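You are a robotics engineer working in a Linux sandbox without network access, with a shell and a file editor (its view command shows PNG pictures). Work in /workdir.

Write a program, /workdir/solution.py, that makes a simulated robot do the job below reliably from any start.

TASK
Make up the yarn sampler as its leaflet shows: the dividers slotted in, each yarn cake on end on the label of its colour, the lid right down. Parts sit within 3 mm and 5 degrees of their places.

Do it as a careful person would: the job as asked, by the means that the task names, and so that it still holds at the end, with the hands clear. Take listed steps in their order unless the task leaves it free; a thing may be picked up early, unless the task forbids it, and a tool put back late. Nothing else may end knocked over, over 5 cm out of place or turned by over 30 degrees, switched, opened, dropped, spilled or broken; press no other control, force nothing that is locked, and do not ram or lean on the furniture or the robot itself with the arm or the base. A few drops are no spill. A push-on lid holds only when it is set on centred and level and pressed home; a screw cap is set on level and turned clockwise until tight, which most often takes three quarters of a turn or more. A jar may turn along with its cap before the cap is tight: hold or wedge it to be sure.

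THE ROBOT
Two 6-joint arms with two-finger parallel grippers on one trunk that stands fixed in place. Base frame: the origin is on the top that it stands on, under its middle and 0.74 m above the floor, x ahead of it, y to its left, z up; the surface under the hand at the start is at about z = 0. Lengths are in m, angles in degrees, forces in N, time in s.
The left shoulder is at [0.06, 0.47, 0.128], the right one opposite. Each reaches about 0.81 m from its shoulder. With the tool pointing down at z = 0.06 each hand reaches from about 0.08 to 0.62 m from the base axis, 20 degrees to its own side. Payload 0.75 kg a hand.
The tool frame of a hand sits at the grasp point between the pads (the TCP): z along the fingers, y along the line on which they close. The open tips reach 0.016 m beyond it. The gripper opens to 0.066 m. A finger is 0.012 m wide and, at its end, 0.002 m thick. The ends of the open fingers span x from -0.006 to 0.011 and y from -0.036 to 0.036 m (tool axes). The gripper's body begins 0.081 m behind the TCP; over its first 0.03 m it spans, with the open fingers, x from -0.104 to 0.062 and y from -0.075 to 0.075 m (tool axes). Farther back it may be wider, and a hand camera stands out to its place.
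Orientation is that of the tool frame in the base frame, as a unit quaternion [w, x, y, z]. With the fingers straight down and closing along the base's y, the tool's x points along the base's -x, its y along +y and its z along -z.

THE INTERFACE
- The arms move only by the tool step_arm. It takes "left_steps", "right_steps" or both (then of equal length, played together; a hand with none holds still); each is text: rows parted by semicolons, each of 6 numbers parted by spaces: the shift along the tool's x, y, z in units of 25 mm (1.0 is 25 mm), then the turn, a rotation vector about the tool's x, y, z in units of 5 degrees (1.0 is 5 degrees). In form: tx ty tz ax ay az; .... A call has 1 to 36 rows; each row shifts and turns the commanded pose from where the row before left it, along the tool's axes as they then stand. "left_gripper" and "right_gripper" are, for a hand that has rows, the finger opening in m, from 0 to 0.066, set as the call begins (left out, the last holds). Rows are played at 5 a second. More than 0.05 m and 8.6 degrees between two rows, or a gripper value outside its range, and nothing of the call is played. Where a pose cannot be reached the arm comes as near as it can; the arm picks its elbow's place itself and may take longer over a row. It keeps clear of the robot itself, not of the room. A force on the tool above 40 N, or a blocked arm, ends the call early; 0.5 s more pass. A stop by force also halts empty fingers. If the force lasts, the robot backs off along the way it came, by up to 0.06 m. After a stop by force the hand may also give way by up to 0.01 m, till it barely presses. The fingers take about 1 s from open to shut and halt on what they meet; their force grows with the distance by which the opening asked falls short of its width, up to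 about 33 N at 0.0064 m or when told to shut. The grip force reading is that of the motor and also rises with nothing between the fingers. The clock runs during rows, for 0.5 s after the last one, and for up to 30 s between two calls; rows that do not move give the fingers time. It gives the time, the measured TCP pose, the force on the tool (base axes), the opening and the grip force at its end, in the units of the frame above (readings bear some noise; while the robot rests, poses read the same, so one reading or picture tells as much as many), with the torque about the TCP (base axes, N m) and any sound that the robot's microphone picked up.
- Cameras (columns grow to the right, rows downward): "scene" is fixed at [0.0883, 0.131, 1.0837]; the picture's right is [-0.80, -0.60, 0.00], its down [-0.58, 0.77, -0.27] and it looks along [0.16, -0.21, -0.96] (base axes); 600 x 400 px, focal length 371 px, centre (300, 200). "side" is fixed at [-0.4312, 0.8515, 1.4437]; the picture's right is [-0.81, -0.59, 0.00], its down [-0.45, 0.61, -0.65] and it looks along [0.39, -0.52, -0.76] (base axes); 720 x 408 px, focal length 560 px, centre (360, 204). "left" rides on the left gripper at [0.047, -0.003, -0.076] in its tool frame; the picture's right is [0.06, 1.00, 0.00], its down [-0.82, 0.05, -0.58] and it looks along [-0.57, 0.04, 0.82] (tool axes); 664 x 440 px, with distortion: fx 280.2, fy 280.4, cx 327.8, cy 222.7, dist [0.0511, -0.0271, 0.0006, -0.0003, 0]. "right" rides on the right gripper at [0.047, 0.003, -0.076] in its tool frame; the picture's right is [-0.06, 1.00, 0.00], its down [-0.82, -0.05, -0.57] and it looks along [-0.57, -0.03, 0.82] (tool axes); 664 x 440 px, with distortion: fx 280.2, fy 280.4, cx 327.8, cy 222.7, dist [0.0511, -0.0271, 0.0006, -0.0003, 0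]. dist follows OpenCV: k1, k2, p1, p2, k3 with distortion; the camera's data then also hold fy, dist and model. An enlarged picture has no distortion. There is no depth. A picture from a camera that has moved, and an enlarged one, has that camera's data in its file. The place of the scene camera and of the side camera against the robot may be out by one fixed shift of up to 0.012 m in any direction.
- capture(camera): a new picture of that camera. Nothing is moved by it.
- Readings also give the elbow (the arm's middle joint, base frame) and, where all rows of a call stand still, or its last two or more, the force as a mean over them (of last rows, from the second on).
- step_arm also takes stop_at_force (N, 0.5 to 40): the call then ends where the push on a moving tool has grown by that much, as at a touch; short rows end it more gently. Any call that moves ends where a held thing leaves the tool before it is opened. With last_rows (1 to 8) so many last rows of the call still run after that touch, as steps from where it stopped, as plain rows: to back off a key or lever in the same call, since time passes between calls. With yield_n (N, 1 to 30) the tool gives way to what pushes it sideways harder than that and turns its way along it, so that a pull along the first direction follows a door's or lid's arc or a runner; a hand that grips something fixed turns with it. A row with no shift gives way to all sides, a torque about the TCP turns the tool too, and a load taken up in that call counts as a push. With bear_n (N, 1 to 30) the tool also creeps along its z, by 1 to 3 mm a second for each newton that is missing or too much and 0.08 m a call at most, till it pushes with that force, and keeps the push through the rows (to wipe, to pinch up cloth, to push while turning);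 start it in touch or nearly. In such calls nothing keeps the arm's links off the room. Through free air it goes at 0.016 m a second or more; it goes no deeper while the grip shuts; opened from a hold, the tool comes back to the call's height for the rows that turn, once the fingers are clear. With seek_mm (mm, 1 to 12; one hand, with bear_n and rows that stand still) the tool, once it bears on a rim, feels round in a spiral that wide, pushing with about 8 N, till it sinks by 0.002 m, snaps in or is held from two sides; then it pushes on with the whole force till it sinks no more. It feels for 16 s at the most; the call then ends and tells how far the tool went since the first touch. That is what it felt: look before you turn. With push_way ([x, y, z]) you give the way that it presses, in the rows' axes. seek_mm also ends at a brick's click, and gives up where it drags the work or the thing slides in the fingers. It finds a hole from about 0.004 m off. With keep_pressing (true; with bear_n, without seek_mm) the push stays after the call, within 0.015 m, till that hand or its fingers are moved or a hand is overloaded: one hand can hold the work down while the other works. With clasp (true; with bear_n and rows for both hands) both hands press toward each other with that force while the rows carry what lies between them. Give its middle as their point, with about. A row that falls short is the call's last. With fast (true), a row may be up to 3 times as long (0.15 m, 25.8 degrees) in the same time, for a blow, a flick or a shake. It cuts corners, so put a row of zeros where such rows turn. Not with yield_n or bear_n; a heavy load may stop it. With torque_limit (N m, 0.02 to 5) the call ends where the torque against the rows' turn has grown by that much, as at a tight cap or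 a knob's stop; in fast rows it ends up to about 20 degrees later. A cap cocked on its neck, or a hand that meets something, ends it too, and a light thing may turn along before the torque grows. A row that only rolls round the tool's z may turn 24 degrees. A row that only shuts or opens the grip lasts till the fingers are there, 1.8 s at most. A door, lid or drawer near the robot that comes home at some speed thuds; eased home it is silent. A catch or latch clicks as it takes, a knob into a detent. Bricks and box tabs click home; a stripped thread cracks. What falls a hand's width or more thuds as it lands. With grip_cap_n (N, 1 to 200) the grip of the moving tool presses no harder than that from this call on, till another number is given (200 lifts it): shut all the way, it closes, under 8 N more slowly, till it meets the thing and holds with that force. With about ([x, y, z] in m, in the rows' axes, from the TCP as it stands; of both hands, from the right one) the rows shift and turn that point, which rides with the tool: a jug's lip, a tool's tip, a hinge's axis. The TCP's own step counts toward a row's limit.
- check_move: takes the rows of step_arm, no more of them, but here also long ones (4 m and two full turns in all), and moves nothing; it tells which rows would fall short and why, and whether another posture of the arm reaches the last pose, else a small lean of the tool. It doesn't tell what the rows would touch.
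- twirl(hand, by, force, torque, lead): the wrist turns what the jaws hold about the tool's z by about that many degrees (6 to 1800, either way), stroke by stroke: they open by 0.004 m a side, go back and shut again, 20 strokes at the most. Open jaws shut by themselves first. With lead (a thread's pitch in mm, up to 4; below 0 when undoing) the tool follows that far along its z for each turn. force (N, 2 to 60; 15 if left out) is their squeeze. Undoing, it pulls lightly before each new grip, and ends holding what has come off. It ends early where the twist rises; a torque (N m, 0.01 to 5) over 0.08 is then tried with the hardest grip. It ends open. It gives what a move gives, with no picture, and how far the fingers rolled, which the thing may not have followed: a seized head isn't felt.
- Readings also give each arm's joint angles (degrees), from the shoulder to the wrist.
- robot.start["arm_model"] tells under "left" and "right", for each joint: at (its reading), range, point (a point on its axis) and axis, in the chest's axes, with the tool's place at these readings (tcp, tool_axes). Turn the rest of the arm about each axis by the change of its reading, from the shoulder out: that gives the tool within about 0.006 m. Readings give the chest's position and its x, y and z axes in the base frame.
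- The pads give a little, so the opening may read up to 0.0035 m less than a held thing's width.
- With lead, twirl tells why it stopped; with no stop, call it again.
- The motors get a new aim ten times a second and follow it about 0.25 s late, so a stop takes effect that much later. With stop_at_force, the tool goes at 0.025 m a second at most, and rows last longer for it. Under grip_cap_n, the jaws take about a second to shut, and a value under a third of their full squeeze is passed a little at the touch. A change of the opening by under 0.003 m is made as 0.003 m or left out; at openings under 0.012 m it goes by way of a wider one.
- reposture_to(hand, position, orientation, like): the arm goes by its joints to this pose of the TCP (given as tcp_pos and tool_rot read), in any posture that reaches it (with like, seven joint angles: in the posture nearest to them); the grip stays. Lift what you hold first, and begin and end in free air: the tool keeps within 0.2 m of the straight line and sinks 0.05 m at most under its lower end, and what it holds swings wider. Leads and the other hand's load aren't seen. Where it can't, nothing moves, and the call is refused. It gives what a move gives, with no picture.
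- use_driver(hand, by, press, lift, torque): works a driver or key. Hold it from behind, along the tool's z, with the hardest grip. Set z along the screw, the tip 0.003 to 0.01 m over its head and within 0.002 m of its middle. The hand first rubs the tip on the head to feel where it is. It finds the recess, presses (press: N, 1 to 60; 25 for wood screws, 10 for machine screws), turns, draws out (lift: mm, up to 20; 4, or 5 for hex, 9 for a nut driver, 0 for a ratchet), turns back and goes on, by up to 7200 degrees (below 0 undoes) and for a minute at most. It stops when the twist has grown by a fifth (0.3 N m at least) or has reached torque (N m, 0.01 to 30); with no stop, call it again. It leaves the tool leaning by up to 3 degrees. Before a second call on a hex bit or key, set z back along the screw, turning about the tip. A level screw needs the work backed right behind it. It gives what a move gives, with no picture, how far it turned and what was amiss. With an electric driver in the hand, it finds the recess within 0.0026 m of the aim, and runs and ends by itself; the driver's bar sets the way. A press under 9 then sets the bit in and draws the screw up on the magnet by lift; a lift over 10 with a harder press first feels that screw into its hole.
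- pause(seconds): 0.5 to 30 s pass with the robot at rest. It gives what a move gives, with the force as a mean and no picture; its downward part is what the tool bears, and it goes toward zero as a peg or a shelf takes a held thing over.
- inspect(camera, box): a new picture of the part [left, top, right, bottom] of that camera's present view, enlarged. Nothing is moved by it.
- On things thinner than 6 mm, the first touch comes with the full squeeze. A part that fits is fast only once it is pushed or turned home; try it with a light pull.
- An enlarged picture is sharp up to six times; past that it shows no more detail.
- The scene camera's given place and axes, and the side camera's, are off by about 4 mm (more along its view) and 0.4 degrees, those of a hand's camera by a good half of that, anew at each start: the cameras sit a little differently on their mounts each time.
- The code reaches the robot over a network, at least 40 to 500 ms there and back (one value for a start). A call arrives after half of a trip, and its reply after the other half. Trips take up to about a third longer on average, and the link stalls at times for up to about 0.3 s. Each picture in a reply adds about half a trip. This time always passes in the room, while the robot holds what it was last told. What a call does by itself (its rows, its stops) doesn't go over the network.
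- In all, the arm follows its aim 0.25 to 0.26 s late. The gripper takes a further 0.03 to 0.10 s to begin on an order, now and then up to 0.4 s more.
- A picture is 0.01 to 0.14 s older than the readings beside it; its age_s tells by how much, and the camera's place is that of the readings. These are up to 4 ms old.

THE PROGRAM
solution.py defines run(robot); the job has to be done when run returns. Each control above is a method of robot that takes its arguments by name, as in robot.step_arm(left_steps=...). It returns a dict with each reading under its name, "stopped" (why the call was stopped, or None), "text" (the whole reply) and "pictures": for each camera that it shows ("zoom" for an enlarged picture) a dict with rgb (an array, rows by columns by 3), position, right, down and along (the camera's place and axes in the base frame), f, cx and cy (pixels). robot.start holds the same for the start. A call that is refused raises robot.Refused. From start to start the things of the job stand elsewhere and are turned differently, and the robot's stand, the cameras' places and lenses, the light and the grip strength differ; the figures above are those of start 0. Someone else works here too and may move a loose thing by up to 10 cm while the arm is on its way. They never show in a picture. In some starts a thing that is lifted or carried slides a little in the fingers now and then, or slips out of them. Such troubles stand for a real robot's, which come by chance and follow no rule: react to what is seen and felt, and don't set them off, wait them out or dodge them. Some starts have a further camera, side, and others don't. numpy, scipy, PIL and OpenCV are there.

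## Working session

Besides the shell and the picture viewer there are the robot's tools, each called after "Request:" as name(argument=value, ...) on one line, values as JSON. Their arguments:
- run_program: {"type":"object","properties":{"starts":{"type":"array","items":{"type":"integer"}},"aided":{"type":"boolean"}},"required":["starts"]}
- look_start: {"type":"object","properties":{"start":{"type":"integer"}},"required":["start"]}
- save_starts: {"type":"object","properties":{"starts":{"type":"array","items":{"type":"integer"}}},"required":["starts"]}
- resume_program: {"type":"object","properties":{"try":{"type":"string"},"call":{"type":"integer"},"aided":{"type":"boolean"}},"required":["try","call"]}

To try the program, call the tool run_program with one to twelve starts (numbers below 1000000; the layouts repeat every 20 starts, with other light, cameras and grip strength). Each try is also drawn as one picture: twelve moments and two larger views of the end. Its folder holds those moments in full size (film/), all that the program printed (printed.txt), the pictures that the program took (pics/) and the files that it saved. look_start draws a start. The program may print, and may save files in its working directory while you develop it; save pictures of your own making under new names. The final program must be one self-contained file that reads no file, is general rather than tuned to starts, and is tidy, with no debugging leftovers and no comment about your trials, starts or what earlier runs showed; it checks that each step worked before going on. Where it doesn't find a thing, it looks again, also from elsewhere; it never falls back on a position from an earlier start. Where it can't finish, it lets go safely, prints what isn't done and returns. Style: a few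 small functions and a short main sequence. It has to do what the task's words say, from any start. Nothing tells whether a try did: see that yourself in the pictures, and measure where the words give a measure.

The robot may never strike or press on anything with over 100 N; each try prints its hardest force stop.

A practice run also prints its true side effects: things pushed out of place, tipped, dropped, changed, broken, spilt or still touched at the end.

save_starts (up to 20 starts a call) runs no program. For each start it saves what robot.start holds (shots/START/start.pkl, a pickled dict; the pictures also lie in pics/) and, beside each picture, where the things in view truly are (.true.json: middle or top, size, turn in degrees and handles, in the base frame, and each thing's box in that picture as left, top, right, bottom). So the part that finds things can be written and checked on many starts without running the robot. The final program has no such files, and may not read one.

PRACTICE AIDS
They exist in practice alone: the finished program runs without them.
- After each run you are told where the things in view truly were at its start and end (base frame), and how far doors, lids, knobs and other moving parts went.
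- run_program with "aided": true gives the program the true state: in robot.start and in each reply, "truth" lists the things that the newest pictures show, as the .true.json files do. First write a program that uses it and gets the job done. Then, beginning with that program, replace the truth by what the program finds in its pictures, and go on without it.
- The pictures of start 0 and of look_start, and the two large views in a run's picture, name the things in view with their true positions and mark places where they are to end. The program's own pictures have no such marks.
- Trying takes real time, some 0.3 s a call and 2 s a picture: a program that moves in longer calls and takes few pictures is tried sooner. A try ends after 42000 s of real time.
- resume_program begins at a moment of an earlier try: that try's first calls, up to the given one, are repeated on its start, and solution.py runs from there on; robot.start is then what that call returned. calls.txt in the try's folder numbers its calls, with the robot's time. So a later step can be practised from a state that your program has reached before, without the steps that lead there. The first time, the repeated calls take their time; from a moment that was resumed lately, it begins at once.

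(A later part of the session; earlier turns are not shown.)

```bash
cd /workdir && cat src/c_find.py src/d_arm.py
```

```text
# ---------------------------------------------------------------- finding the parts

def level_grid(middle, half, z, cell):
    xs, ys = (m + cell * np.arange(-round(h / cell), round(h / cell) + 1) for m, h in zip(middle, half))
    return np.stack(np.meshgrid(xs, ys, [z], indexing="ij"), -1)[:, :, 0]


def disc_mean(values, radius):
    """The mean of a map over a disc round each of its cells."""
    reach = np.arange(-int(radius), int(radius) + 1)
    disc = (np.hypot(*np.meshgrid(reach, reach)) <= radius).astype(np.float32)
    return cv2.filter2D(values, -1, disc / disc.sum(), borderType=cv2.BORDER_CONSTANT)


def peaks_of(score, grid, apart, least):
    """The indices of a map's local peaks, the highest first."""
    size = 2 * int(apart / (grid[1, 0, 0] - grid[0, 0, 0])) + 1
    peaks = (score == cv2.dilate(score, np.ones((size, size), np.uint8))) & (score > least)
    return sorted(zip(*np.nonzero(peaks)), key=lambda peak: -score[peak])


def search(views, marks, middle, half, yaws, ground=0.0):
    """Searches a level area for a thing's marks, which are discs of a radius and tint at given points.
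    Returns the likely poses, the best first."""
    cell, border = 0.002, 75
    area, layers, scores = level_grid(middle, half, ground, cell), [], []
    for points, radius, tint in marks:
        grid = level_grid(middle, np.add(half, border * cell), ground + points[0][2], cell)
        layers.append(disc_mean(sum(view.matches(grid, tint) for view in views), radius / cell))
    for yaw in yaws:
        shares = []
        for (points, _, _), layer in zip(marks, layers):
            steps = np.round(carry(turn("z", yaw), points)[:, :2] / cell).astype(int) + border
            mean = sum(layer[i:i + area.shape[0], j:j + area.shape[1]] for i, j in steps) / len(steps)
            shares.append(0.02 + (mean[..., 0] + 0.02) / (mean[..., 1] + 0.1))
        scores.append(np.prod(shares, 0) ** (1 / len(marks)))
    best = np.argmax(scores, 0)
    return [shift(*area[peak]) @ turn("z", yaws[best[peak]]) for peak in peaks_of(np.max(scores, 0), area, 0.03, 0.35)]


def cell_of(yarn):
    return np.r_[PITCH * YARNS[yarn][0], FLOOR]


def label_marks():
    return [([cell_of(yarn)], LABEL_RADIUS, 0.72 * np.array(YARNS[yarn][1])) for yarn in YARNS if yarn != "cream"]


def box_shape(rims=True):
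    labels = [circle(cell_of(yarn), LABEL_RADIUS) for yarn in YARNS]
    rims = [rectangle(INSIDE, LIP), rectangle(LIP_OUTSIDE, LIP), rectangle(OUTSIDE, LEDGE)] if rims else []
    return Shape(labels + rims, walls(INSIDE, LIP_OUTSIDE, 0, LIP) + walls(INSIDE, OUTSIDE, 0, LEDGE))


def divider_marks(kind):
    end, tint = DIVIDER_LENGTH[kind] / 2, WOOD_TINT if kind == "pale" else BROWN_TINT
    top, low = (line((-end, 0, z), (end, 0, z), 0.008)[:, :3] for z in (DIVIDER_HEIGHT - 0.003, 0.01))
    beyond = [(side * (end + 0.008), 0, top[0, 2]) for side in (1, -1)]
    beside = np.vstack([top[::2] + (0, side, 0) for side in (0.016, -0.016)])
    strips = [(part, 0, tint) for part in (*np.array_split(top, 3), low)]
    return strips + [([*beyond * 6, *beside], 0.002, GROUND_TINT)]


def divider_shape(kind):
    """A divider lies along x, its origin in the middle of its lower edge."""
    half = (DIVIDER_LENGTH[kind] / 2, DIVIDER_THICKNESS / 2)
    notch, mouth = (PITCH[1] / 2, DIVIDER_HEIGHT - 0.002) if kind == "pale" else (PITCH[0] / 2, 0.002)
    sides = [line((x + dx, y, DIVIDER_HEIGHT / 2), (x + dx, y, mouth), 0.002)
             for x in (notch, -notch) for dx in (0.0024, -0.0024) for y in (half[1], -half[1])]
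    edges = [rectangle(half, 0), rectangle(half, DIVIDER_HEIGHT), uprights(half, 0, DIVIDER_HEIGHT), *sides]
    return Shape(edges, [block((-half[0], -half[1], 0), (*half, DIVIDER_HEIGHT))])


def lid_marks():
    frame = rectangle(OUTSIDE - LID_WALL / 2, LID_HEIGHT)[::4, :3]
    pane = rectangle(OUTSIDE / 2, LID_HEIGHT)[::8, :3]
    return [(frame, 0.001, WOOD_TINT), ([(0, 0, KNOB_TOP - 0.003)], 0.009, BROWN_TINT), (pane, 0.004, GROUND_TINT)]


def lid_shape():
    inner = OUTSIDE - LID_WALL
    edges = [rectangle(OUTSIDE, LID_HEIGHT), rectangle(inner, LID_HEIGHT), rectangle(OUTSIDE, LID_BEVEL),
             uprights(OUTSIDE, LID_BEVEL, LID_HEIGHT)]
    return Shape(edges, walls(inner, OUTSIDE, LID_BEVEL, LID_HEIGHT))


def swirl(view, grid, cell, unshade):
    """How much the picture round each point of the grid looks like a cake's end: a round dimple from
    which the strands wind outward. With the shading taken out the answer is surer but less exact."""
    grey = np.log(sample(view.image, view.project(grid)).mean(-1) + 8)
    if unshade:
        grey -= cv2.GaussianBlur(grey, (0, 0), 0.0015 / cell)
    slope = np.gradient(grey, axis=0) + 1j * np.gradient(grey, axis=1)
    grain = slope ** 2 / (np.abs(slope) ** 2 + (7 * cell) ** 2)
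    offsets, score = level_grid((0, 0), (0.019, 0.019), 0, cell) @ (1, 1j, 0), 1
    for inner, outer, slant in ((0.007, 0.0095, 0), (0.012, 0.019, np.pi / 4)):
        ring = (np.abs(offsets) > inner) & (np.abs(offsets) < outer)
        pattern = ring * np.exp(2j * (np.angle(offsets) + slant)) / ring.sum()
        score *= np.maximum(cv2.filter2D(grain.real, -1, pattern.real) + cv2.filter2D(grain.imag, -1, pattern.imag), 0)
    return np.sqrt(score)


def find_cakes(views, middle, half, ground=0.0):
    """The cakes that stand on end in a level area: the middle of each one's foot, by its yarn."""
    wide = max(half) > 0.02
    cell, least = (0.001, 0.32) if wide else (0.0004, 0.22)
    grid, found = level_grid(middle, np.add(half, 0.02), ground + CAKE_HEIGHT - 0.0005, cell), []
    for view in views:
        score = swirl(view, grid, cell, unshade=wide)
        for peak in peaks_of(score, grid, 0.02, least):
            top = grid[peak]
            tint = np.median(sample(view.tint, view.project(circle(top, 0.013)[:, :3])), 0)
            yarn = min(YARNS, key=lambda yarn: norm(tint - YARNS[yarn][1]))
            if norm(tint - YARNS[yarn][1]) < 0.15 + 0.3 * norm(tint) and np.all(np.abs(top[:2] - middle[:2]) < half):
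                found.append((score[peak], yarn, np.r_[top[:2], ground]))
    SCORES[:] = found  #dev
    return {yarn: foot for _, yarn, foot in sorted(found, key=lambda entry: entry[0])}
SCORES = []  #dev
# ---------------------------------------------------------------- arms

class Arm:
    """One arm. It learns from its camera where the tool truly is, and steers each joint through the
    play that friction leaves between command and reading."""

    JOINTS = [0, 1, 3, 4, 5, 6]
    STIFFNESS = np.array([43, 265, 227, 78, 37, 10])  # N m per radian

    def __init__(self, robot, side):
        self.robot, self.side, self.sign = robot, side, 1 if side == "left" else -1
        start = robot.start
        model = start["arm_model"][side]
        chest = from_axes(start["chest position"], start["chest axes"])
        self.home = np.radians(model["at"])[self.JOINTS]
        self.limits = np.radians(model["range"])[self.JOINTS]
        self.pivots = carry(chest, np.array(model["point"])[self.JOINTS])
        axes = np.array(model["axis"])[self.JOINTS] @ chest[:3, :3].T
        self.axes = axes / norm(axes, axis=1, keepdims=True)
        self.home_tool = chest @ from_axes(model["tcp"], model["tool_axes"])
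        self.take(start)
        self.aim = self.looked_from = self.joints
        self.play = np.radians([0.5, 1.1, 0.4, 0.15, 0.25, 0.5])
        self.low, self.load = -self.play / 2, np.zeros(6)
        self.taken_from = None
        # What the camera teaches: joint offsets, the camera's mount, the robot's place, and the doubt of all three.
        self.offsets = np.zeros(6)
        self.mount = self.given_mount = inv(self.chain(self.joints)[0]) @ View(start["pictures"][side]).given
        self.base = np.eye(4)
        self.doubt = block_diag(np.diag(np.radians([2, 2, 2, 3, 3, 3]) ** 2), spread(0.0025, 0.3),
                                spread((0.012, 0.012, 0.002), (0.05, 0.05, 0.6)))

    def take(self, reply):
        """Takes in a reply; the joint and pose readings together tell the joints better than either alone."""
        self.reply, self.width = reply, reply[self.side + "_gripper_width"]
        rotation = Rotation.from_quat(np.roll(reply[self.side + "_tool_rot"], -1)).as_matrix()
        joints = np.radians(reply[self.side + "_joint angles"])[self.JOINTS]
        tool, screws = self.chain(joints)
        slopes = adjoint(inv(tool)) @ screws
        gain = slopes.T @ inv(slopes @ slopes.T + spread(0.00012, 0.06) / np.radians(0.035) ** 2)
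        self.joints = joints + gain @ to_step(inv(tool) @ pose(reply[self.side + "_tcp_pos"], rotation))

    def chain(self, joints):
        """The tool's pose in the robot's frame, and each joint's screw axis there."""
        frame, screws = np.eye(4), []
        for pivot, axis, angle in zip(self.pivots, self.axes, joints - self.home):
            screws.append((carry(frame, pivot), frame[:3, :3] @ axis))
            rotation = cv2.Rodrigues(axis * angle)[0]
            frame = frame @ pose(pivot - rotation @ pivot, rotation)
        pivots, axes = np.transpose(screws, (1, 0, 2))
        return frame @ self.home_tool, np.c_[np.cross(pivots, axes), axes].T

    def solve(self, target, joints):
        for _ in range(40):
            tool, screws = self.chain(joints)
            step = np.linalg.solve(screws.T @ screws + 1e-6 * np.eye(6), screws.T @ to_step(target @ inv(tool)))
            joints = joints + step / max(1.0, np.abs(step).max() / 0.2)
            if np.abs(step).max() < 1e-5:
                break
        return joints

    def tool_at(self, joints, base=None):
        return (self.base if base is None else base) @ self.chain(joints + self.offsets)[0]

    @property
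    def tool(self):
        """The tool's true pose in the box's frame."""
        return self.tool_at(self.joints)

    def joints_for(self, tool):
        target = inv(self.base) @ tool
        seeds = [np.r_[waist, 0.3, 1.4, 0, 1.4, roll] for waist in (0, 0.9) for roll in (-2, 0, 2)]
        seed = min(seeds, key=lambda joints: norm(to_step(inv(self.chain(joints)[0]) @ target)))
        joints = self.solve(target, seed) - self.offsets
        return np.r_[joints[:5], wrap(joints[5], 2 * np.pi)]

    def reaches(self, tool):
        """Whether the arm gets there with its elbow well bent and not swung out behind the shoulder."""
        joints = self.joints_for(tool)
        inside = np.all((joints > self.limits[:, 0] + 0.15) & (joints < self.limits[:, 1] - 0.15))
        easy = joints[2] > np.radians(42) and np.sin(joints[1] + 0.2) * np.sin(abs(joints[0])) > -0.16
        return inside and easy and norm(to_step(inv(self.tool_at(joints)) @ tool)) < 1e-3

    def outward(self, point):
        """The heading from the shoulder to a point."""
        return heading(np.asarray(point)[:2] - carry(self.base, self.pivots[0])[:2])

    def send(self, aims, **options):
        if min(aim[2] for aim in aims) < np.radians(22):
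            raise Setback("the %s arm would have to stretch too far" % self.side)
        frames = [self.chain(aim)[0] for aim in [self.aim, *aims]]
        steps = [to_step(inv(a) @ b) / np.repeat([0.025, np.radians(5)], 3) for a, b in zip(frames, frames[1:])]
        options[self.side + "_steps"] = ";".join(" ".join("%.6f" % value for value in step) for step in steps)
        self.take(self.robot.step_arm(**options))
        self.aim = aims[-1]
        self.heed_stop()

    def heed_stop(self):
        if self.reply["stopped"]:
            self.aim, self.load = self.joints, np.zeros(6)
            if "left the tool" in self.reply["stopped"]:
                self.taken_from = None
            raise Setback(self.reply["stopped"])

    def follow(self, path, force=None):
        """Leads the joints along a path, each command ahead of its joint by that joint's play. A force is
        what the tool is to push with meanwhile; with none, it is in free air and learns about the play."""
        aims, aim, previous, way = [], self.aim - self.load, self.joints, np.zeros(6)
        for joints in path:
            moving = np.abs(joints - previous) > np.radians(0.02)
            way = np.where(moving, np.sign(joints - previous), way)
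            lag = self.low + self.play * (way < 0)
            if not aims:
                aims.append(np.where(moving, aim + 0.7 * (previous - lag - aim), aim))
            aim, previous = np.where(moving, joints - lag, aim), np.where(moving, joints, previous)
            aims.append(aim)
        before, loads = self.joints, np.linspace(self.load, self.load_for(force), len(aims) + 1)
        self.load = loads[-1]
        for rows in np.array_split([*(aims + loads[1:]), aim + self.load], len(aims) // 36 + 1):
            self.send(rows)
        if force is None:
            self.learn_play(np.where(np.sign(self.joints - before) == way, self.joints - before, 0))

    def load_for(self, force):
        """How far the commands must lie beyond the joints for the pads to push with a force."""
        force = np.zeros(3) if force is None else np.array(force)
        screws = adjoint(self.base) @ self.chain(self.joints + self.offsets)[1]
        return np.r_[force, np.cross(carry(self.tool, PADS), force)] @ screws / self.STIFFNESS

    def learn_play(self, moved):
        """A joint that has just moved rests at an end of its play, any other within it."""
        lag = self.joints - self.aim
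        at_end = lag - self.play * (moved < 0)
        self.low = np.where(np.abs(moved) > np.radians(0.12), 0.7 * at_end + 0.3 * self.low, self.low)
        self.low = np.clip(np.clip(self.low, lag - self.play - 0.001, lag + 0.001), -0.04, 0.025)

    def gauge_play(self):
        """Rocks all joints to and fro in free air to see how far the readings trail each way."""
        middle, lags = self.aim, []
        for side in (1, -1) * 3:
            self.send([middle + np.radians(side * part) for part in (0.3, 1.2, 1.7, 2, 2, 2)])
            lags.append(side * (self.aim - self.joints))
        self.play = np.clip(0.6 * 1.8 * np.mean(lags, 0) + 0.4 * self.play, 0, 0.04)
        self.learn_play(-np.ones(6))

    def line(self, start, tool, pace):
        """Joint angles along a straight line to the pose, eased in and out."""
        goal, here = self.joints_for(tool), self.tool_at(start)
        step = to_step(inv(here) @ tool)
        count = np.ceil(1.5 * max(norm(step[:3]) / pace, norm(step[3:]) / 0.11, np.abs(goal - start).max() / 0.08, 0.5))
        path, joints = [], start + self.offsets
        for part in np.arange(1, count + 1) / count:
            part = part * part * (3 - 2 * part)
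            position = here[:3, 3] + part * (tool[:3, 3] - here[:3, 3])
            rotation = self.tool_at(start + part * (goal - start))[:3, :3]
            joints = self.solve(inv(self.base) @ pose(position, rotation), joints)
            path.append(joints - self.offsets)
        return path

    def move(self, *tools, pace=0.028, force=None):
        path = [self.joints]
        for tool in tools:
            path += self.line(path[-1], tool, pace)
        self.follow(path[1:], force)

    def settle(self, tool, tolerance=0.0008):
        """Moves to the pose and corrects until the readings agree with it."""
        self.move(tool, pace=0.01)
        for _ in range(10):
            miss = to_step(self.tool @ inv(tool) @ shift(*tool[:3, 3])) - np.r_[tool[:3, 3], 0, 0, 0]
            if norm(miss * (1, 1, 0.5, 0.05, 0.05, 0.08)) < tolerance:
                break
            self.follow([self.joints + 0.7 * (self.joints_for(tool) - self.joints)])

    def travel(self, tool, height=CRUISE):
        """Goes up, across and down to the pose."""
        ends = [shift(z=max(0, height - end[2, 3])) @ end for end in (self.tool, tool)]
        self.move(*ends, tool)

    def rest_pose(self):
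        return self.base @ pointing_down((0.37, 0.47 * self.sign, 0.26), 0)

    def unfold(self):
        """Takes a known posture, clear of the board."""
        joints = self.joints_for(self.rest_pose())
        rest = self.chain(joints)[0]
        self.take(self.robot.reposture_to(
            hand=self.side, position=rest[:3, 3].tolist(), like=np.insert(np.degrees(joints), 2, 0).tolist(),
            orientation=np.roll(Rotation.from_matrix(rest[:3, :3]).as_quat(), 1).tolist()))
        self.aim, self.low, self.load = joints, -self.play / 2, np.zeros(6)
        self.heed_stop()
        self.learn_play(np.zeros(6))

    def park(self):
        if norm(self.tool[:3, 3] - self.rest_pose()[:3, 3]) > 0.03:
            self.travel(self.rest_pose())

    def grip(self, width, **options):
        self.send([self.aim] * 3, **{self.side + "_gripper": float(np.clip(width, 0, OPEN))}, **options)

    def seize(self, what, least, most, force=200):
        """Shuts the fingers on a thing whose width lies between least and most."""
        self.grip(0, grip_cap_n=force)
        print("  gripped", what, self.side, self.width, self.reply[self.side + "_gripper_force"])  #dev
        if not least < self.width < most:
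            raise Setback("the fingers missed " + what)
        self.taken_from = self.tool

    def let_go(self, opening):
        """Opens the fingers a little, draws them straight up and opens them fully."""
        self.taken_from = None
        self.grip(opening)
        self.move(shift(z=0.04) @ self.tool, pace=0.007)
        self.grip(OPEN)

    def picture(self, box=None):
        """A new view from the hand's camera, placed by what the arm has learned so far."""
        reply = self.robot.inspect(camera=self.side, box=box) if box else self.robot.capture(camera=self.side)
        view = View(reply["pictures"]["zoom" if box else self.side])
        if not box:
            self.joints = self.solve(view.given @ inv(self.given_mount), self.joints)
        view.pose = self.tool @ self.mount
        return view

    def locate(self, view, shape, others=(), start=None):
        """Fits the box in a view of this hand and corrects the arm's model by it. Tells whether it fitted."""
        drift = np.radians(0.05) + 0.003 * np.abs(self.joints - self.looked_from)
        self.doubt += np.diag(np.r_[drift, np.zeros(6), 0.0003, 0.0003, 0, 0, 0, 0.0005] ** 2)
        self.looked_from = self.joints
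        screws = adjoint(self.base) @ self.chain(self.joints + self.offsets)[1]
        slopes = np.hstack([screws, adjoint(view.pose), np.eye(6)])
        before = slopes @ self.doubt @ slopes.T
        frame, after, share = fit([view], shape, np.eye(4), before, others, start)
        if share < 0.7:
            start = best_fit([view], shape, frame, spread(0.004, 0.5), others)[0]
            print("    first share %.2f" % share)  #dev
            frame, after, share = fit([view], shape, np.eye(4), before, others, start)
        print("    locate", self.side, "%.2f" % share, fmt(inv(frame)))  #dev
        if share > 0.55:
            gain = self.doubt @ slopes.T @ inv(before)
            change = gain @ to_step(inv(frame))
            self.doubt -= gain @ (before - after) @ gain.T
            self.offsets = self.offsets + change[:6]
            self.mount = self.mount @ from_step(change[6:12])
            self.base = from_step(change[12:]) @ self.base
            view.pose = inv(frame) @ view.pose
        return share > 0.55

    def peering(self, eye, point=(0, 0, LEDGE)):
        """The tool pose that has the camera at the eye, and the point in its view above the fingers."""
        ray = np.subtract(point, eye)
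        tool = pointing_down((0, 0, 0), heading(ray), np.degrees(np.arctan2(norm(ray[:2]), -ray[2])) - 18)
        return shift(*(np.array(eye) - (tool @ self.mount)[:3, 3])) @ tool
```

```bash
cd /workdir && cat src/e_bench.py src/f_divider.py src/dev.py src/x10.py
```

```text
# ---------------------------------------------------------------- the bench

class Bench:
    """Both arms, a fixed camera, and the box with what is in it so far."""

    def __init__(self, robot):
        self.robot = robot
        self.arms = [Arm(robot, "left"), Arm(robot, "right")]
        self.box = box_shape()
        self.free = {kind: slots(kind) for kind in DIVIDER_LENGTH}
        self.camera = self.scene = None

    def other(self, arm):
        return self.arms[arm is self.arms[0]]

    def nearest(self, point):
        """The arms, the one with the shorter way to the point first."""
        return sorted(self.arms, key=lambda arm: norm(carry(arm.base, arm.pivots[0]) - point))

    def clear(self):
        for arm in self.arms:
            arm.park()

    def overhead(self, middle, half):
        """An enlarged view of a level area from the fixed camera."""
        box = self.scene.frame_round(np.add(corners(half, LIP), (*middle[:2], 0)))
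        view = View(self.robot.inspect(camera=self.camera, box=box)["pictures"]["zoom"])
        view.pose = self.scene.pose
        return view

    def survey(self):
        """Views of the box and of the whole board, with the arms out of the way."""
        self.clear()
        views = [self.overhead((0, 0), OUTSIDE)] + [self.overhead((0, y), (AREA[0], 0.17)) for y in (-0.29, 0, 0.29)]
        frame, _, share = fit(views[:1], self.box, np.eye(4), spread((0.002, 0.002, 1e-5), (1e-3, 1e-3, 0.5)))
        print("    survey box %.2f" % share, fmt(frame))  #dev
        for view in (self.scene, *views) if share > 0.6 else ():
            view.pose = inv(frame) @ view.pose
        return views

    def survey_by_hand(self):
        views = []
        for arm in self.arms:
            for x in (-0.1, 0.08):
                arm.travel(arm.peering((x - 0.07, arm.sign * 0.21, 0.3), (x, arm.sign * 0.21, 0)))
                views.append(arm.picture())
                arm.locate(views[-1], self.box)
            arm.park()
        return views

    def seek(self, what, finder):
        """What the finder makes out from the fixed camera, or else from the hands' cameras."""
        for survey in (self.survey, self.survey_by_hand):
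            found = finder(survey())
            if found is not None:
                return found
        raise Setback(what + " is nowhere to be seen")

    def find_box(self, camera):
        """Finds the empty box by its labels and sets the camera and both arms in its frame. Tells if it did."""
        self.camera, self.scene = camera, View(self.robot.capture(camera=camera)["pictures"][camera])
        for place in search([self.scene], label_marks(), (0.35, 0), (0.25, 0.4), np.arange(0, 360, 3), BOARD)[:3]:
            self.scene.pose = inv(place) @ self.scene.given
            view, doubt = self.overhead((0, 0), (0.12, 0.12)), spread(0.011, (0.4, 0.4, 3))
            start = fit([view], box_shape(rims=False), np.eye(4), doubt, reaches=WIDE_REACHES)[0]
            frame, _, share = fit([view], self.box, np.eye(4), doubt, start=start, reaches=(2, 1.5, 1.5))
            if share > 0.6:
                self.scene.pose, place = inv(frame) @ self.scene.pose, place @ frame
                for arm in self.arms:
                    arm.base = inv(shift(*place[:2, 3], BOARD) @ turn("z", heading(place[:3, 0])))
                return True
        return False

    def calibrate(self, arm):
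        """Looks at the empty box in six postures, which tells where the tool truly is."""
        self.other(arm).park()
        out, fitted = arm.outward((0, 0)), 0
        above = [pointing_down(carry(turn("z", out), (-back, 0, z)), out + yaw)
                 for back, z, yaw in ((0.08, 0.17, 0), (0.05, 0.11, 80), (0.05, 0.11, -80), (0.05, 0.09, 0))]
        aside = [arm.peering((x, arm.sign * y, 0.22)) for x, y in ((-0.17, 0.14), (0.06, 0.24))]
        for tool in above + aside:
            arm.move(tool)
            if tool is above[0]:
                arm.gauge_play()
            view = arm.picture()
            for start in search([view], label_marks(), (0, 0), (0.06, 0.06), np.arange(-12, 13))[:1]:
                start = fit([view], box_shape(rims=False), start, spread(0.02, 5), reaches=WIDE_REACHES)[0]
                fitted += arm.locate(view, self.box, start=start)
        if fitted < 4:
            raise Setback("the %s hand's camera does not make out the box" % arm.side)


def ground_under(point):
    """The height of what a loose part stands on: the box's floor, the board, or the table beside it."""
    if np.all(np.abs(point[:2]) < INSIDE):
        return CAKE_SEAT
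    return 0.0 if np.all(np.abs(point[:2]) < BOARD_HALF) else -BOARD


def covers(place, point):
    """Whether the box or the lid, at that place, covers the point."""
    return np.all(np.abs(carry(inv(place), point)[:2]) < OUTSIDE + 0.008)


def grasp(point, yaw, lean):
    """The tool pose that has the middle of the pads at the point."""
    return pointing_down(point, yaw, lean) @ shift(*-PADS)


def least_lean(arm, spots, spare=0):
    """The least lean with which the arm can grasp at each point and yaw, lift from there, and still lean
    less by the spare angle; else None."""
    for lean in range(4, 33, 4):
        tools = [grasp(point, yaw, lean - less) for point, yaw in spots for less in {0, spare}]
        if all(arm.reaches(tool) and arm.reaches(shift(z=CRUISE - tool[2, 3]) @ tool) for tool in tools):
            return lean


# ---------------------------------------------------------------- dividers

DIVIDER_GRASP = np.array([0, 0, 0.023])


def slots(kind):
    if kind == "pale":
        return [shift(side * PITCH[0] / 2, 0, FLOOR) @ turn("z", 90) for side in (1, -1)]
    return [shift(0, side * PITCH[1] / 2, FLOOR) for side in (1, -1)]


def facing_out(arm, place):
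    """The same place of a divider, with its x pointing away from the arm."""
    return place @ turn("z", 180 * (abs(wrap(heading(place[:3, 0]) - arm.outward(place[:3, 3]))) > 90))


def wood_share(views, kind, place):
    """How much of a divider's top edge stands out from the ground beside it as that kind of wood does."""
    end, agree = DIVIDER_LENGTH[kind] / 2, []
    strips = np.array([line((-end, y, DIVIDER_HEIGHT), (end, y, DIVIDER_HEIGHT))[:, :3] for y in (0, 0.022, -0.022)])
    for view in views:
        pixels = view.project(carry(place, strips))
        pixels = pixels[:, view.shows(pixels).all(0)]
        if pixels.size:
            grey = sample(view.image, pixels).mean(-1)
            bright = grey[0] > 1.6 * np.median(grey[1:], 1).max()
            brown = norm(sample(view.tint, pixels[0]) - BROWN_TINT, axis=1) < 0.18
            agree += list((bright if kind == "pale" else brown & ~bright)[grey[0] > 22])
    return sum(agree) / max(len(agree), 30)


def find_divider(views, kind):
    """The pose of a divider that stands on edge on the board; else None."""
    taken = [place for place in (np.eye(4), find_lid(views)) if place is not None]
    places = search(views, divider_marks(kind), (0, 0), AREA, np.arange(-90, 90, 2))
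    places = [place for place in places if not any(covers(other, place[:3, 3]) for other in taken)
              and np.all(np.abs(place[:2, 3]) < BOARD_HALF - 0.01)]
    doubt = spread((0.004, 0.0007, 0.0005), (0.2, 0.2, 0.7))
    fits = [best_fit(views, divider_shape(kind), place @ shift(y=y), doubt) for place in places[:4] for y in (-0.002, 0, 0.002)]
    scores = [share * wood_share(views, kind, place) ** 2 for place, _, share in fits]
    FITS[:] = [(f[0][:2, 3] * 1e3, round(float(f[2]), 2), round(float(s), 2)) for f, s in zip(fits, scores)]  #dev
    print("    dividers", kind, sorted(FITS, key=lambda f: -f[2])[:6])  #dev
    return fits[np.argmax(scores)][0] if max(scores, default=0) > 0.45 else None
FITS = []  #dev


def fetch_divider(bench, kind):
    """Takes a divider from its holder. Returns the arm, the divider's pose in its tool's frame and its slot."""
    place = bench.seek("a %s divider" % kind, functools.partial(find_divider, kind=kind))
    slot = min(bench.free[kind], key=lambda slot: norm(slot[:2, 3] - place[:2, 3]))
    for arm in bench.nearest(place[:3, 3]):
        ends = [facing_out(arm, end) for end in (place, slot)]
        lean = least_lean(arm, [(carry(end, DIVIDER_GRASP), heading(end[:3, 0])) for end in ends], spare=6)
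        if lean:
            break
    else:
        raise Setback("the %s divider is out of reach" % kind)
    hold, place = grasp(DIVIDER_GRASP, 0, lean), ends[0]
    arm.travel(shift(z=0.05) @ place @ hold)
    view = arm.picture()
    before = place  #dev
    place, _, share = best_fit([view], divider_shape(kind), place, spread((0.0005, 0.003, 0.0007), (0.3, 0.2, 0.6)))
    note("pick", view=view, place=place, kind=kind)  #dev
    print("  by hand %.2f" % share, fmt(inv(before) @ place))  #dev
    if share < 0.3:
        raise Setback("the %s divider is no longer where it was" % kind)
    arm.grip(0.03)
    arm.settle(place @ hold, 0.0012)
    arm.seize("the %s divider" % kind, 0.001, 0.007)
    held = np.diag([1, 0, 1, 1]) @ (inv(arm.tool) @ place)[:, 3]
    held = pose(held[:3], inv(hold)[:3, :3])
    print("  picked", kind, arm.side, "lean", lean, "width", arm.width, fmt(hold @ held))  #dev
    arm.move(shift(z=0.03) @ arm.tool, pace=0.008)
    return arm, held, slot


def see_divider(bench, arm, kind, expected):
    """Measures a divider at the box with both hands' cameras."""
    shape, helper, tool = divider_shape(kind), bench.other(arm), arm.tool
    views, solids = [hand.picture() for hand in (arm, helper)], shape.at(expected).solids
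    for hand, view in zip((arm, helper), views):
        hand.locate(view, bench.box, solids)
    expected = arm.tool @ inv(tool) @ expected
    views[1] = helper.picture(views[1].frame_round(carry(expected @ np.diag([1.1, 1, 1, 1]), shape.edges[:, :3])))
    for scale, least in ((1, 0.62), (2.5, 0.62), (4, 0.62), (0.5, 0.5)):
        along = 0.0008 if expected[2, 3] < LEDGE else 0.004 * scale
        doubt = spread((along, 0.001, 0.004 * scale), (0.6, 2.5 * scale, 0.6))
        place, _, share = best_fit(views, shape, expected, doubt, bench.box.solids)
        print("    seen %.2f" % share, "vs expected", fmt(inv(expected) @ place))  #dev
        note("see", views=views, place=place, kind=kind, expected=expected, solids=bench.box.solids)  #dev
        if share > least:
            return place
    raise Setback("the %s divider is not where it should be" % kind)


class HeldDivider:
    """A divider in a hand on its way into a slot, whose x points away from the arm."""

    def __init__(self, bench, arm, kind, held, slot):
        self.bench, self.arm, self.kind, self.held, self.slot = bench, arm, kind, held, slot
        self.length = DIVIDER_LENGTH[kind]

    def tool_for(self, near, far, gap=0.0):
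        """The tool pose that has the near and the far foot at these heights, the near one a gap from its place."""
        foot = self.slot @ shift(gap - self.length / 2, 0, near - FLOOR)
        return foot @ turn("y", np.degrees((near - far) / self.length)) @ shift(self.length / 2) @ inv(self.held)

    def look(self):
        """For the near and the far foot: how far off it is along and across the slot, and its height."""
        place = see_divider(self.bench, self.arm, self.kind, self.arm.tool @ self.held)
        self.held, ends = inv(self.arm.tool) @ place, np.outer((-0.5, 0.5), (self.length, 0, 0))
        print("  feet", (carry(inv(self.slot) @ place, ends) - ends).ravel() * 1e3, self.arm.reply[self.arm.side + "_contact_force"])  #dev
        return np.transpose(carry(inv(self.slot) @ place, ends) - ends + (0, 0, FLOOR))

    def hover(self):
        for _ in range(4):
            self.arm.settle(self.tool_for(LIP + 0.005, LIP + 0.017, 0.0025), 0.001)
            along, across, height = self.look()
            if abs(along[0] - 0.0025) < 0.0013 and np.abs(across).max() < 0.002 and height.min() > LIP:
                break

    def pass_lip(self):
        """Sets the near end against the wall and swings the far end down inside the lip. Tells if it went."""
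        level = RIB_TOP + 0.001
        self.arm.move(self.tool_for(level, level + 0.012, 0.0025), pace=0.003)
        for push in (4, 6, 8):
            if self.arm.tool[2, 3] > self.tool_for(level, level + 0.012)[2, 3] + 0.0025:
                self.arm.move(self.tool_for(level, level + 0.012, 0.002), pace=0.003, force=NO_FORCE)
            to_wall = -push * self.slot[:3, 0]
            self.arm.move(self.tool_for(level, level + 0.012, -0.0005), pace=0.003, force=to_wall)
            along, across, height = self.look()
            if height[0] > LIP - 0.0008 or abs(across[0]) > 0.005:
                return False
            if along[0] < 0.0007:
                self.arm.move(self.tool_for(level - 0.001, level - 0.004, -0.0005), pace=0.003, force=to_wall)
                return True
            self.arm.move(self.tool_for(level + 0.001, level + 0.012, 0.002), pace=0.003, force=NO_FORCE)
        return False

    def pass_ribs(self):
        """Steers each foot over the gap between its ribs and lowers it, until both are in. Tells if they are."""
        for _ in range(7):
            _, across, height = self.look()
            inside = (np.abs(across) < 0.0013) & (height < RIB_TOP - 0.002)
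            if inside.all() or height.max() > LIP - 0.0008:
                return inside.all()
            aside = np.abs(across) > 0.0013
            self.arm.move(self.tool_for(*np.where(aside, RIB_TOP + 0.001, height)), pace=0.002, force=NO_FORCE)
            self.arm.move(self.tool_for(RIB_TOP - 0.005, RIB_TOP - 0.005), pace=0.003, force=NO_FORCE)
        return False

    def press_home(self):
        self.arm.move(self.tool_for(FLOOR + 0.008, FLOOR + 0.008), pace=0.003, force=NO_FORCE)
        for push in (5, 10, 15):
            self.arm.move(self.tool_for(FLOOR, FLOOR), pace=0.003, force=(0, 0, -push))
            if self.look()[2].max() < FLOOR + 0.0012:
                break
        self.arm.move(self.arm.tool, force=NO_FORCE)

    def slot_in(self):
        for _ in range(8):
            self.hover()
            if self.pass_lip() and self.pass_ribs():
                return self.press_home()
            self.arm.move(self.arm.tool, force=NO_FORCE)
            self.arm.move(shift(z=0.015) @ self.arm.tool, pace=0.004)
        raise Setback("the %s divider does not go in" % self.kind)


def is_seated(slot, place):
    return np.all(np.abs(to_step(inv(slot) @ place)) < (0.01, 0.002, 0.0015, 0.07, 0.012, 0.02))


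def put_divider(bench, kind):
    arm, held, chosen = fetch_divider(bench, kind)
    slot, helper = facing_out(arm, chosen), bench.other(arm)
    divider = HeldDivider(bench, arm, kind, held, slot)
    over = divider.tool_for(LIP + 0.022, LIP + 0.034)
    raised = shift(z=over[2, 3] - arm.tool[2, 3]) @ arm.tool
    arm.move(raised, over)
    x, y = (-0.19, 0.15) if kind == "pale" else (-0.08, 0.22)
    helper.travel(helper.peering((x, helper.sign * y, 0.18)))
    divider.slot_in()
    arm.let_go(0.014)
    place = see_divider(bench, arm, kind, slot)
    print("  released", fmt(inv(slot) @ place))  #dev
    if not is_seated(slot, place):
        raise Setback("the %s divider is not right down" % kind)
    bench.box += divider_shape(kind).at(slot)
    bench.free[kind] = [other for other in bench.free[kind] if other is not chosen]


# ---- development harness
import pickle, time, zlib
np.set_printoptions(suppress=True, precision=2, linewidth=200)
def fmt(T): return np.r_[T[:3,3]*1e3, np.degrees(to_step(T)[3:])]
NOTES=[]
def note(tag, **data):
    for k,v in data.items():
        if isinstance(v,View): data[k]=pack(v)
        if isinstance(v,list) and v and isinstance(v[0],View): data[k]=[pack(x) for x in v]
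    NOTES.append(dict(tag=tag, call=SPY.calls if SPY else 0, truth=SPY.truth if SPY else None, **data))
def pack(v):
    d={k:x for k,x in v.__dict__.items() if k in ('given','pose','focal','centre','lens','size')}; d['png']=cv2.imencode('.png',v.rgb)[1] if hasattr(v,'rgb') else None; d['_view']=1
    return d
SPY=None
class Spy:
    def __init__(s, robot):
        global SPY
        s._r=robot; s.start=robot.start; s.Refused=robot.Refused; s.calls=0; s.truth=robot.start.get('truth'); s.log=[]; SPY=s
    def __getattr__(s, name):
        def call(**kw):
            r=getattr(s._r,name)(**kw); s.calls+=1
            if r.get('truth'): s.truth=r['truth']
            s.log.append((name,kw,{k:v for k,v in r.items() if k not in('pictures','text','truth')}))
            if r.get('stopped'): print('   !! stopped', s.calls, r['stopped'])
            if 'sound' in r.get('text',''): print('   !! sound', s.calls, [l for l in r['text'].split('\n') if 'sound' in l])
            return r
        return call
def dev_run(body, robot):
    spy=Spy(robot)
    import io,contextlib,traceback
    out=io.StringIO()
    try:
        with contextlib.redirect_stdout(out): body(spy)
    except Exception:
        out.write(traceback.format_exc()+'!! CRASH\n'); print(traceback.format_exc()[-500:])
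    finally:
        open('log.txt','w').write(out.getvalue())
        print('\n'.join([l[:110] for l in out.getvalue().split('\n') if l.startswith(('Setback','Not done','The sampler','   !!'))][-12:]))
        pickle.dump(dict(notes=NOTES, log=spy.log, start={k:v for k,v in robot.start.items() if k!='pictures'}), open('notes.pkl','wb'))
def checkpoint(bench, name):
    d=dict(arms=[{k:v for k,v in a.__dict__.items() if k not in('robot','reply')} for a in bench.arms], box=(bench.box.edges,bench.box.solids), free=bench.free,
           scene=pack(bench.scene), extra={k:v for k,v in bench.__dict__.items() if k not in ('arms','box','free','scene','robot')})
    d['scene']['png']=None
    pickle.dump(d,open('ck_%s.pkl'%name,'wb')); print('CHECKPOINT',name,'call',SPY.calls)
def restore(robot, blob):
    import base64
    d=pickle.loads(zlib.decompress(base64.b64decode(blob)))
    b=Bench.__new__(Bench); b.robot=robot; b.arms=[]
    for a in d['arms']:
        arm=Arm.__new__(Arm); arm.__dict__.update(a); arm.robot=robot; arm.reply=robot.start; b.arms.append(arm)
    b.box=Shape([d['box'][0]],d['box'][1]); b.free=d['free']; b.scene=View.__new__(View); b.scene.__dict__.update(d['scene']); b.__dict__.update(d['extra'])
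    return b
def run(robot): dev_run(main,robot)
```

```bash
cd /workdir && cat src/g_cake.py; cat off.py t35.py t52.py ck.sh
```

```text
# ---------------------------------------------------------------- cakes

CAKE_GRASP = np.array([0, 0, 0.033])
CAKE_GRIP = 14
# The hand's heading that puts the fingers in a cell's corners, and an opening that fits there.
CORNER_YAW = 42
CELL_OPENING = 0.055


def cake_shape():
    half = np.array([0.96 * CAKE_RADIUS, 0.4 * CAKE_RADIUS, CAKE_HEIGHT / 2])
    return Shape(solids=[(turn("z", yaw) @ shift(z=half[2]), half) for yaw in range(0, 180, 45)])


def seat_of(yarn):
    return np.r_[cell_of(yarn)[:2], CAKE_SEAT]


def standing_cakes(views, wanted=None):
    """The foot of each cake that stands on end, by its yarn; None if the wanted one is not among them."""
    cakes = {}
    for foot in find_cakes(views, (0, 0), AREA).values():
        cakes.update(find_cakes(views, foot, (0.008, 0.008), ground_under(foot)))
    note("survey", views=views, cakes=dict(cakes))  #dev
    return cakes if wanted in (None, *cakes) else None


def room_for_fingers(foot, yaw, obstacles):
    """How far the open fingers stay from the obstacles, as far as it matters."""
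    fingers = carry(shift(*foot) @ turn("z", yaw), [(0, 0.038, 0), (0, -0.038, 0)])
    return min([0.015] + [norm((finger - point)[:2]) - radius for finger in fingers for point, radius in obstacles])


def plan_cake(bench, foot, cell, obstacles):
    """The arm and the lean for a cake, and the hand's heading where it stands and at its cell."""
    for arm in bench.nearest(foot):
        corner, out = -arm.sign * CORNER_YAW, arm.outward(foot)
        yaws = [corner] if covers(np.eye(4), foot) else out + np.arange(-90, 91, 10)
        for yaw in sorted(yaws, key=lambda yaw: abs(yaw - out) * 5e-5 - room_for_fingers(foot, yaw, obstacles)):
            lean = least_lean(arm, [(foot + CAKE_GRASP, yaw), (cell + CAKE_GRASP, corner)])
            if lean:
                return arm, lean, yaw, corner
    raise Setback("a cake is out of reach")


def see_cake(bench, arm, yarn, foot, slide=0.0):
    """Where the hand's camera sees the foot of a cake that is near the given one, or up to a slide below it."""
    view = arm.picture()
    if covers(np.eye(4), foot):
        arm.locate(view, bench.box, cake_shape().at(shift(*foot)).solids)
    levels = [find_cakes([view], foot, (0.015, 0.015), foot[2] - drop) for drop in np.arange(0, slide + 0.001, 0.002)]
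    seen = min((cakes[yarn] for cakes in levels if yarn in cakes), default=None,
               key=lambda seen: norm((seen - foot) * (1, 1, 0.2)))
    note("cake", view=view, foot=foot, seen=seen, yarn=yarn, tool=arm.tool)  #dev
    print("    cake", yarn, foot * 1e3, None if seen is None else (seen - foot) * 1e3)  #dev
    if seen is None:
        raise Setback("the %s cake is not where it should be" % yarn)
    return seen


def fetch_cake(bench, arm, yarn, foot, hold):
    """Grips a cake. Returns its foot in the tool's frame."""
    arm.travel(shift(*foot) @ shift(z=0.045) @ hold)
    foot = see_cake(bench, arm, yarn, foot)
    arm.grip(CELL_OPENING if covers(np.eye(4), foot) else OPEN)
    arm.settle(shift(*foot) @ hold, 0.0015)
    arm.seize("the %s cake" % yarn, 0.038, 0.054, CAKE_GRIP)
    return carry(inv(arm.tool), see_cake(bench, arm, yarn, foot))


def lower_cake(bench, arm, yarn, held, hold):
    """Sets a held cake down in the middle of its cell."""
    seat = seat_of(yarn)

    def tool_for(height):
        return shift(*seat) @ shift(z=height) @ pose(rotation=hold[:3, :3]) @ shift(*-held)

    if norm(carry(arm.tool, held) - seat) > 0.012:
        arm.travel(tool_for(CAKE_HEIGHT + 0.016))
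        held = carry(inv(arm.tool), see_cake(bench, arm, yarn, carry(arm.tool, held), slide=0.018))
        arm.settle(tool_for(DIVIDER_HEIGHT + 0.005), 0.0012)
    for _ in range(3):
        arm.settle(tool_for(0.002), 0.0007)
        foot = see_cake(bench, arm, yarn, carry(arm.tool, held))
        print("  down", (foot - seat) * 1e3)  #dev
        # A large offset here is a cake that has tipped in the fingers; it rights itself when let go.
        if not 0.001 < norm((foot - seat)[:2]) < 0.004:
            break
        held = carry(inv(arm.tool), foot)
    arm.let_go(CELL_OPENING)


def put_cake(bench, yarn):
    """Brings a cake to its cell, and takes it again as long as it stands off its label."""
    seat = seat_of(yarn)
    for tolerance in (0.0018, 0.0018, 0.002, 0.0022, 0.0024):
        cakes = bench.seek("the %s cake" % yarn, functools.partial(standing_cakes, wanted=yarn))
        foot = cakes.pop(yarn)
        print("  scene", yarn, (foot - seat) * 1e3)  #dev
        if norm(foot - seat) < tolerance:
            bench.box += cake_shape().at(shift(*seat))
            return
        obstacles = [(other, CAKE_RADIUS) for other in cakes.values()]
        obstacles += [(point, 0.002) for point in rectangle(OUTSIDE, 0)[:, :3]]
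        arm, lean, yaw, corner = plan_cake(bench, foot, seat, obstacles)
        print("  plan", arm.side, lean, "%.0f" % yaw)  #dev
        held = fetch_cake(bench, arm, yarn, foot, grasp(CAKE_GRASP, yaw, lean))
        lower_cake(bench, arm, yarn, held, grasp(CAKE_GRASP, corner, lean))
    raise Setback("the %s cake stands off its label" % yarn)


def check_cakes(bench):
    """Sets right any cake that has been shifted since it was put in."""
    cakes = standing_cakes(bench.survey())
    for yarn in YARNS:
        if yarn not in cakes or norm(cakes[yarn] - seat_of(yarn)) > 0.0024:
            put_cake(bench, yarn)


# offline helpers
import glob,sys
exec(''.join(open(f).read() for f in sorted(glob.glob('src/[a-i]_*.py'))))
exec(open('src/dev.py').read())
def unpack(d):
    if isinstance(d,list): return [unpack(x) for x in d]
    if not (isinstance(d,dict) and d.get('_view')): return d
    v=View.__new__(View); v.__dict__.update(d); v.rgb=cv2.imdecode(d['png'],1); v.image=cv2.GaussianBlur(v.rgb.astype(np.float32),(0,0),0.7); return v
def loadrun(r):
    D=pickle.load(open(sorted(glob.glob(f'runs/{r}*/notes.pkl'))[-1],'rb'))
    return D
def notes(r,*tags):
    return [{k:unpack(v) for k,v in n.items()} for n in loadrun(r)['notes'] if not tags or n['tag'] in tags]
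def draw(v,shapes=(),sc=1,text='',gain=1):
    im=cv2.resize(np.clip(255*(v.rgb/255.)**(1/gain),0,255).astype(np.uint8),None,fx=sc,fy=sc,interpolation=cv2.INTER_CUBIC if sc>1 else cv2.INTER_AREA).copy()
    for k,(sh,fr,oth) in enumerate(shapes):
        _,px,_=seen_edges(v,sh,fr,oth)
        for p in (px+0.5)*sc-0.5: cv2.circle(im,(int(p[0]*16),int(p[1]*16)),14,[(0,255,0),(255,0,255),(0,255,255),(255,255,0)][k%4],-1,cv2.LINE_AA,4)
    cv2.putText(im,text,(4,16),0,0.5,(255,0,255),1); return im
def show(ims,n,out='v/a.png'):
    h=max(i.shape[0] for i in ims);w=max(i.shape[1] for i in ims)
    M=np.zeros((h*((len(ims)+n-1)//n),w*n,3),np.uint8)
    for k,i in enumerate(ims): M[(k//n)*h:(k//n)*h+i.shape[0],(k%n)*w:(k%n)*w+i.shape[1]]=i
    cv2.imwrite(out,M[...,::-1])
def plot(series,w=260,h=200,yr=None,text=''):
    im=np.full((h,w,3),255,np.uint8); X=np.concatenate([s[0] for s in series]);Y=np.concatenate([s[1] for s in series]); y0,y1=yr or (Y.min(),Y.max())
    f=lambda x,y:(int(8+(x-X.min())/(np.ptp(X)+1e-9)*(w-16)),int(h-8-(y-y0)/(y1-y0+1e-9)*(h-16)))
    for y in np.arange(np.ceil(y0*2)/2,y1,0.5): cv2.line(im,f(X.min(),y),f(X.max(),y),(200,200,200)); cv2.putText(im,'%.1f'%y,f(X.min(),y),0,0.3,(0,0,0))
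    for k,(x,y) in enumerate(series): cv2.polylines(im,[np.array([f(a,b) for a,b in zip(x,y)])],False,[(200,0,0),(0,0,200),(0,150,0)][k%3],1,cv2.LINE_AA)
    cv2.putText(im,text,(40,12),0,0.4,(0,0,0)); return im
import glob,re,numpy as np
num=lambda s:np.array([float(x) for x in re.findall(r'-?\d+\.?\d*(?:e[-+]?\d+)?',s)])
import sys
for f in sorted(glob.glob('runs/%s*/log.txt'%sys.argv[1])):
    cur=None;ev=[]
    for l in open(f):
        if l.startswith('== '): cur=l.strip()[3:]
        m=re.match(r'    seen (\S+) vs expected (.*)',l)
        if m:
            v=num(m.group(2))
            if abs(v[0])>3.5 or abs(v[2])>3.5 or abs(v[4])>3.5: ev.append((cur,'div',m.group(1),v))
        m=re.match(r'  lid seen (\S+) .* vs expected (\[.*?\])',l)
        if m:
            v=num(m.group(2))
            if np.abs(v[:3]).max()>12 or np.abs(v[3:]).max()>3: ev.append((cur,'lid',m.group(1),v))
        m=re.match(r'    cake \S+ (\[.*?\]) (.*)',l)
        if m and m.group(2)!='None':
            v=num(m.group(2))
            if np.abs(v).max()>4.5: ev.append((cur,'cake',m.group(1),v))
        if l.startswith(('Setback','   !!')): ev.append((cur,l.strip()[:130]))
    print(f[5:-8])
    for e in ev[:7]: print('    ',*e)
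from off import *
import re
num=lambda s:np.array([float(x) for x in re.findall(r'-?\d+\.?\d*(?:e[-+]?\d+)?',s)])
S=[]
for f in sorted(glob.glob('runs/02[1-3]*/log.txt')):
    rows=[];
    for l in open(f):
        m=re.match(r'  lid seen (\S+) (\[.*?\])',l)
        if m: S.append(float(m.group(1))); rows.append(num(m.group(2)))
    if len(rows)>4: print(f[5:-8],len(rows)-4,'hover',rows[-5][:2],' | '.join('%5.1f %4.1f'%(r[2],np.hypot(r[3],r[4])) for r in rows[-4:]),rows[-4][:2],rows[-1][:2])
print(np.percentile(S,[0,1,5,50]))
rng=np.random.default_rng(0);F=[]
for r in ['023_start1161','023_start1013','023_start1097']:
    for n in notes(r,'lid')[::2]:
        for k in range(2):
            e=shift(*rng.normal(size=3)*0.012)@n['place']@turn('z',rng.normal()*5)
            p,_,s=best_fit(n['views'],lid_shape(),e,spread(0.002,1.2),n['solids'])
            F.append((round(float(s),2),round(np.abs(corner_offsets(p,0)-corner_offsets(n['place'],0)).max()*1e3)))
print(sorted(F))
#!/bin/bash
# ck.sh RUNDIR name xN : build with an embedded checkpoint
cd /workdir; ./mk.sh $3
python - <<P
import zlib,base64
b=base64.b64encode(zlib.compress(open('runs/$1/ck_$2.pkl','rb').read())).decode()
open('solution.py','a').write('\nBLOB=%r\n'%b)
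P
```

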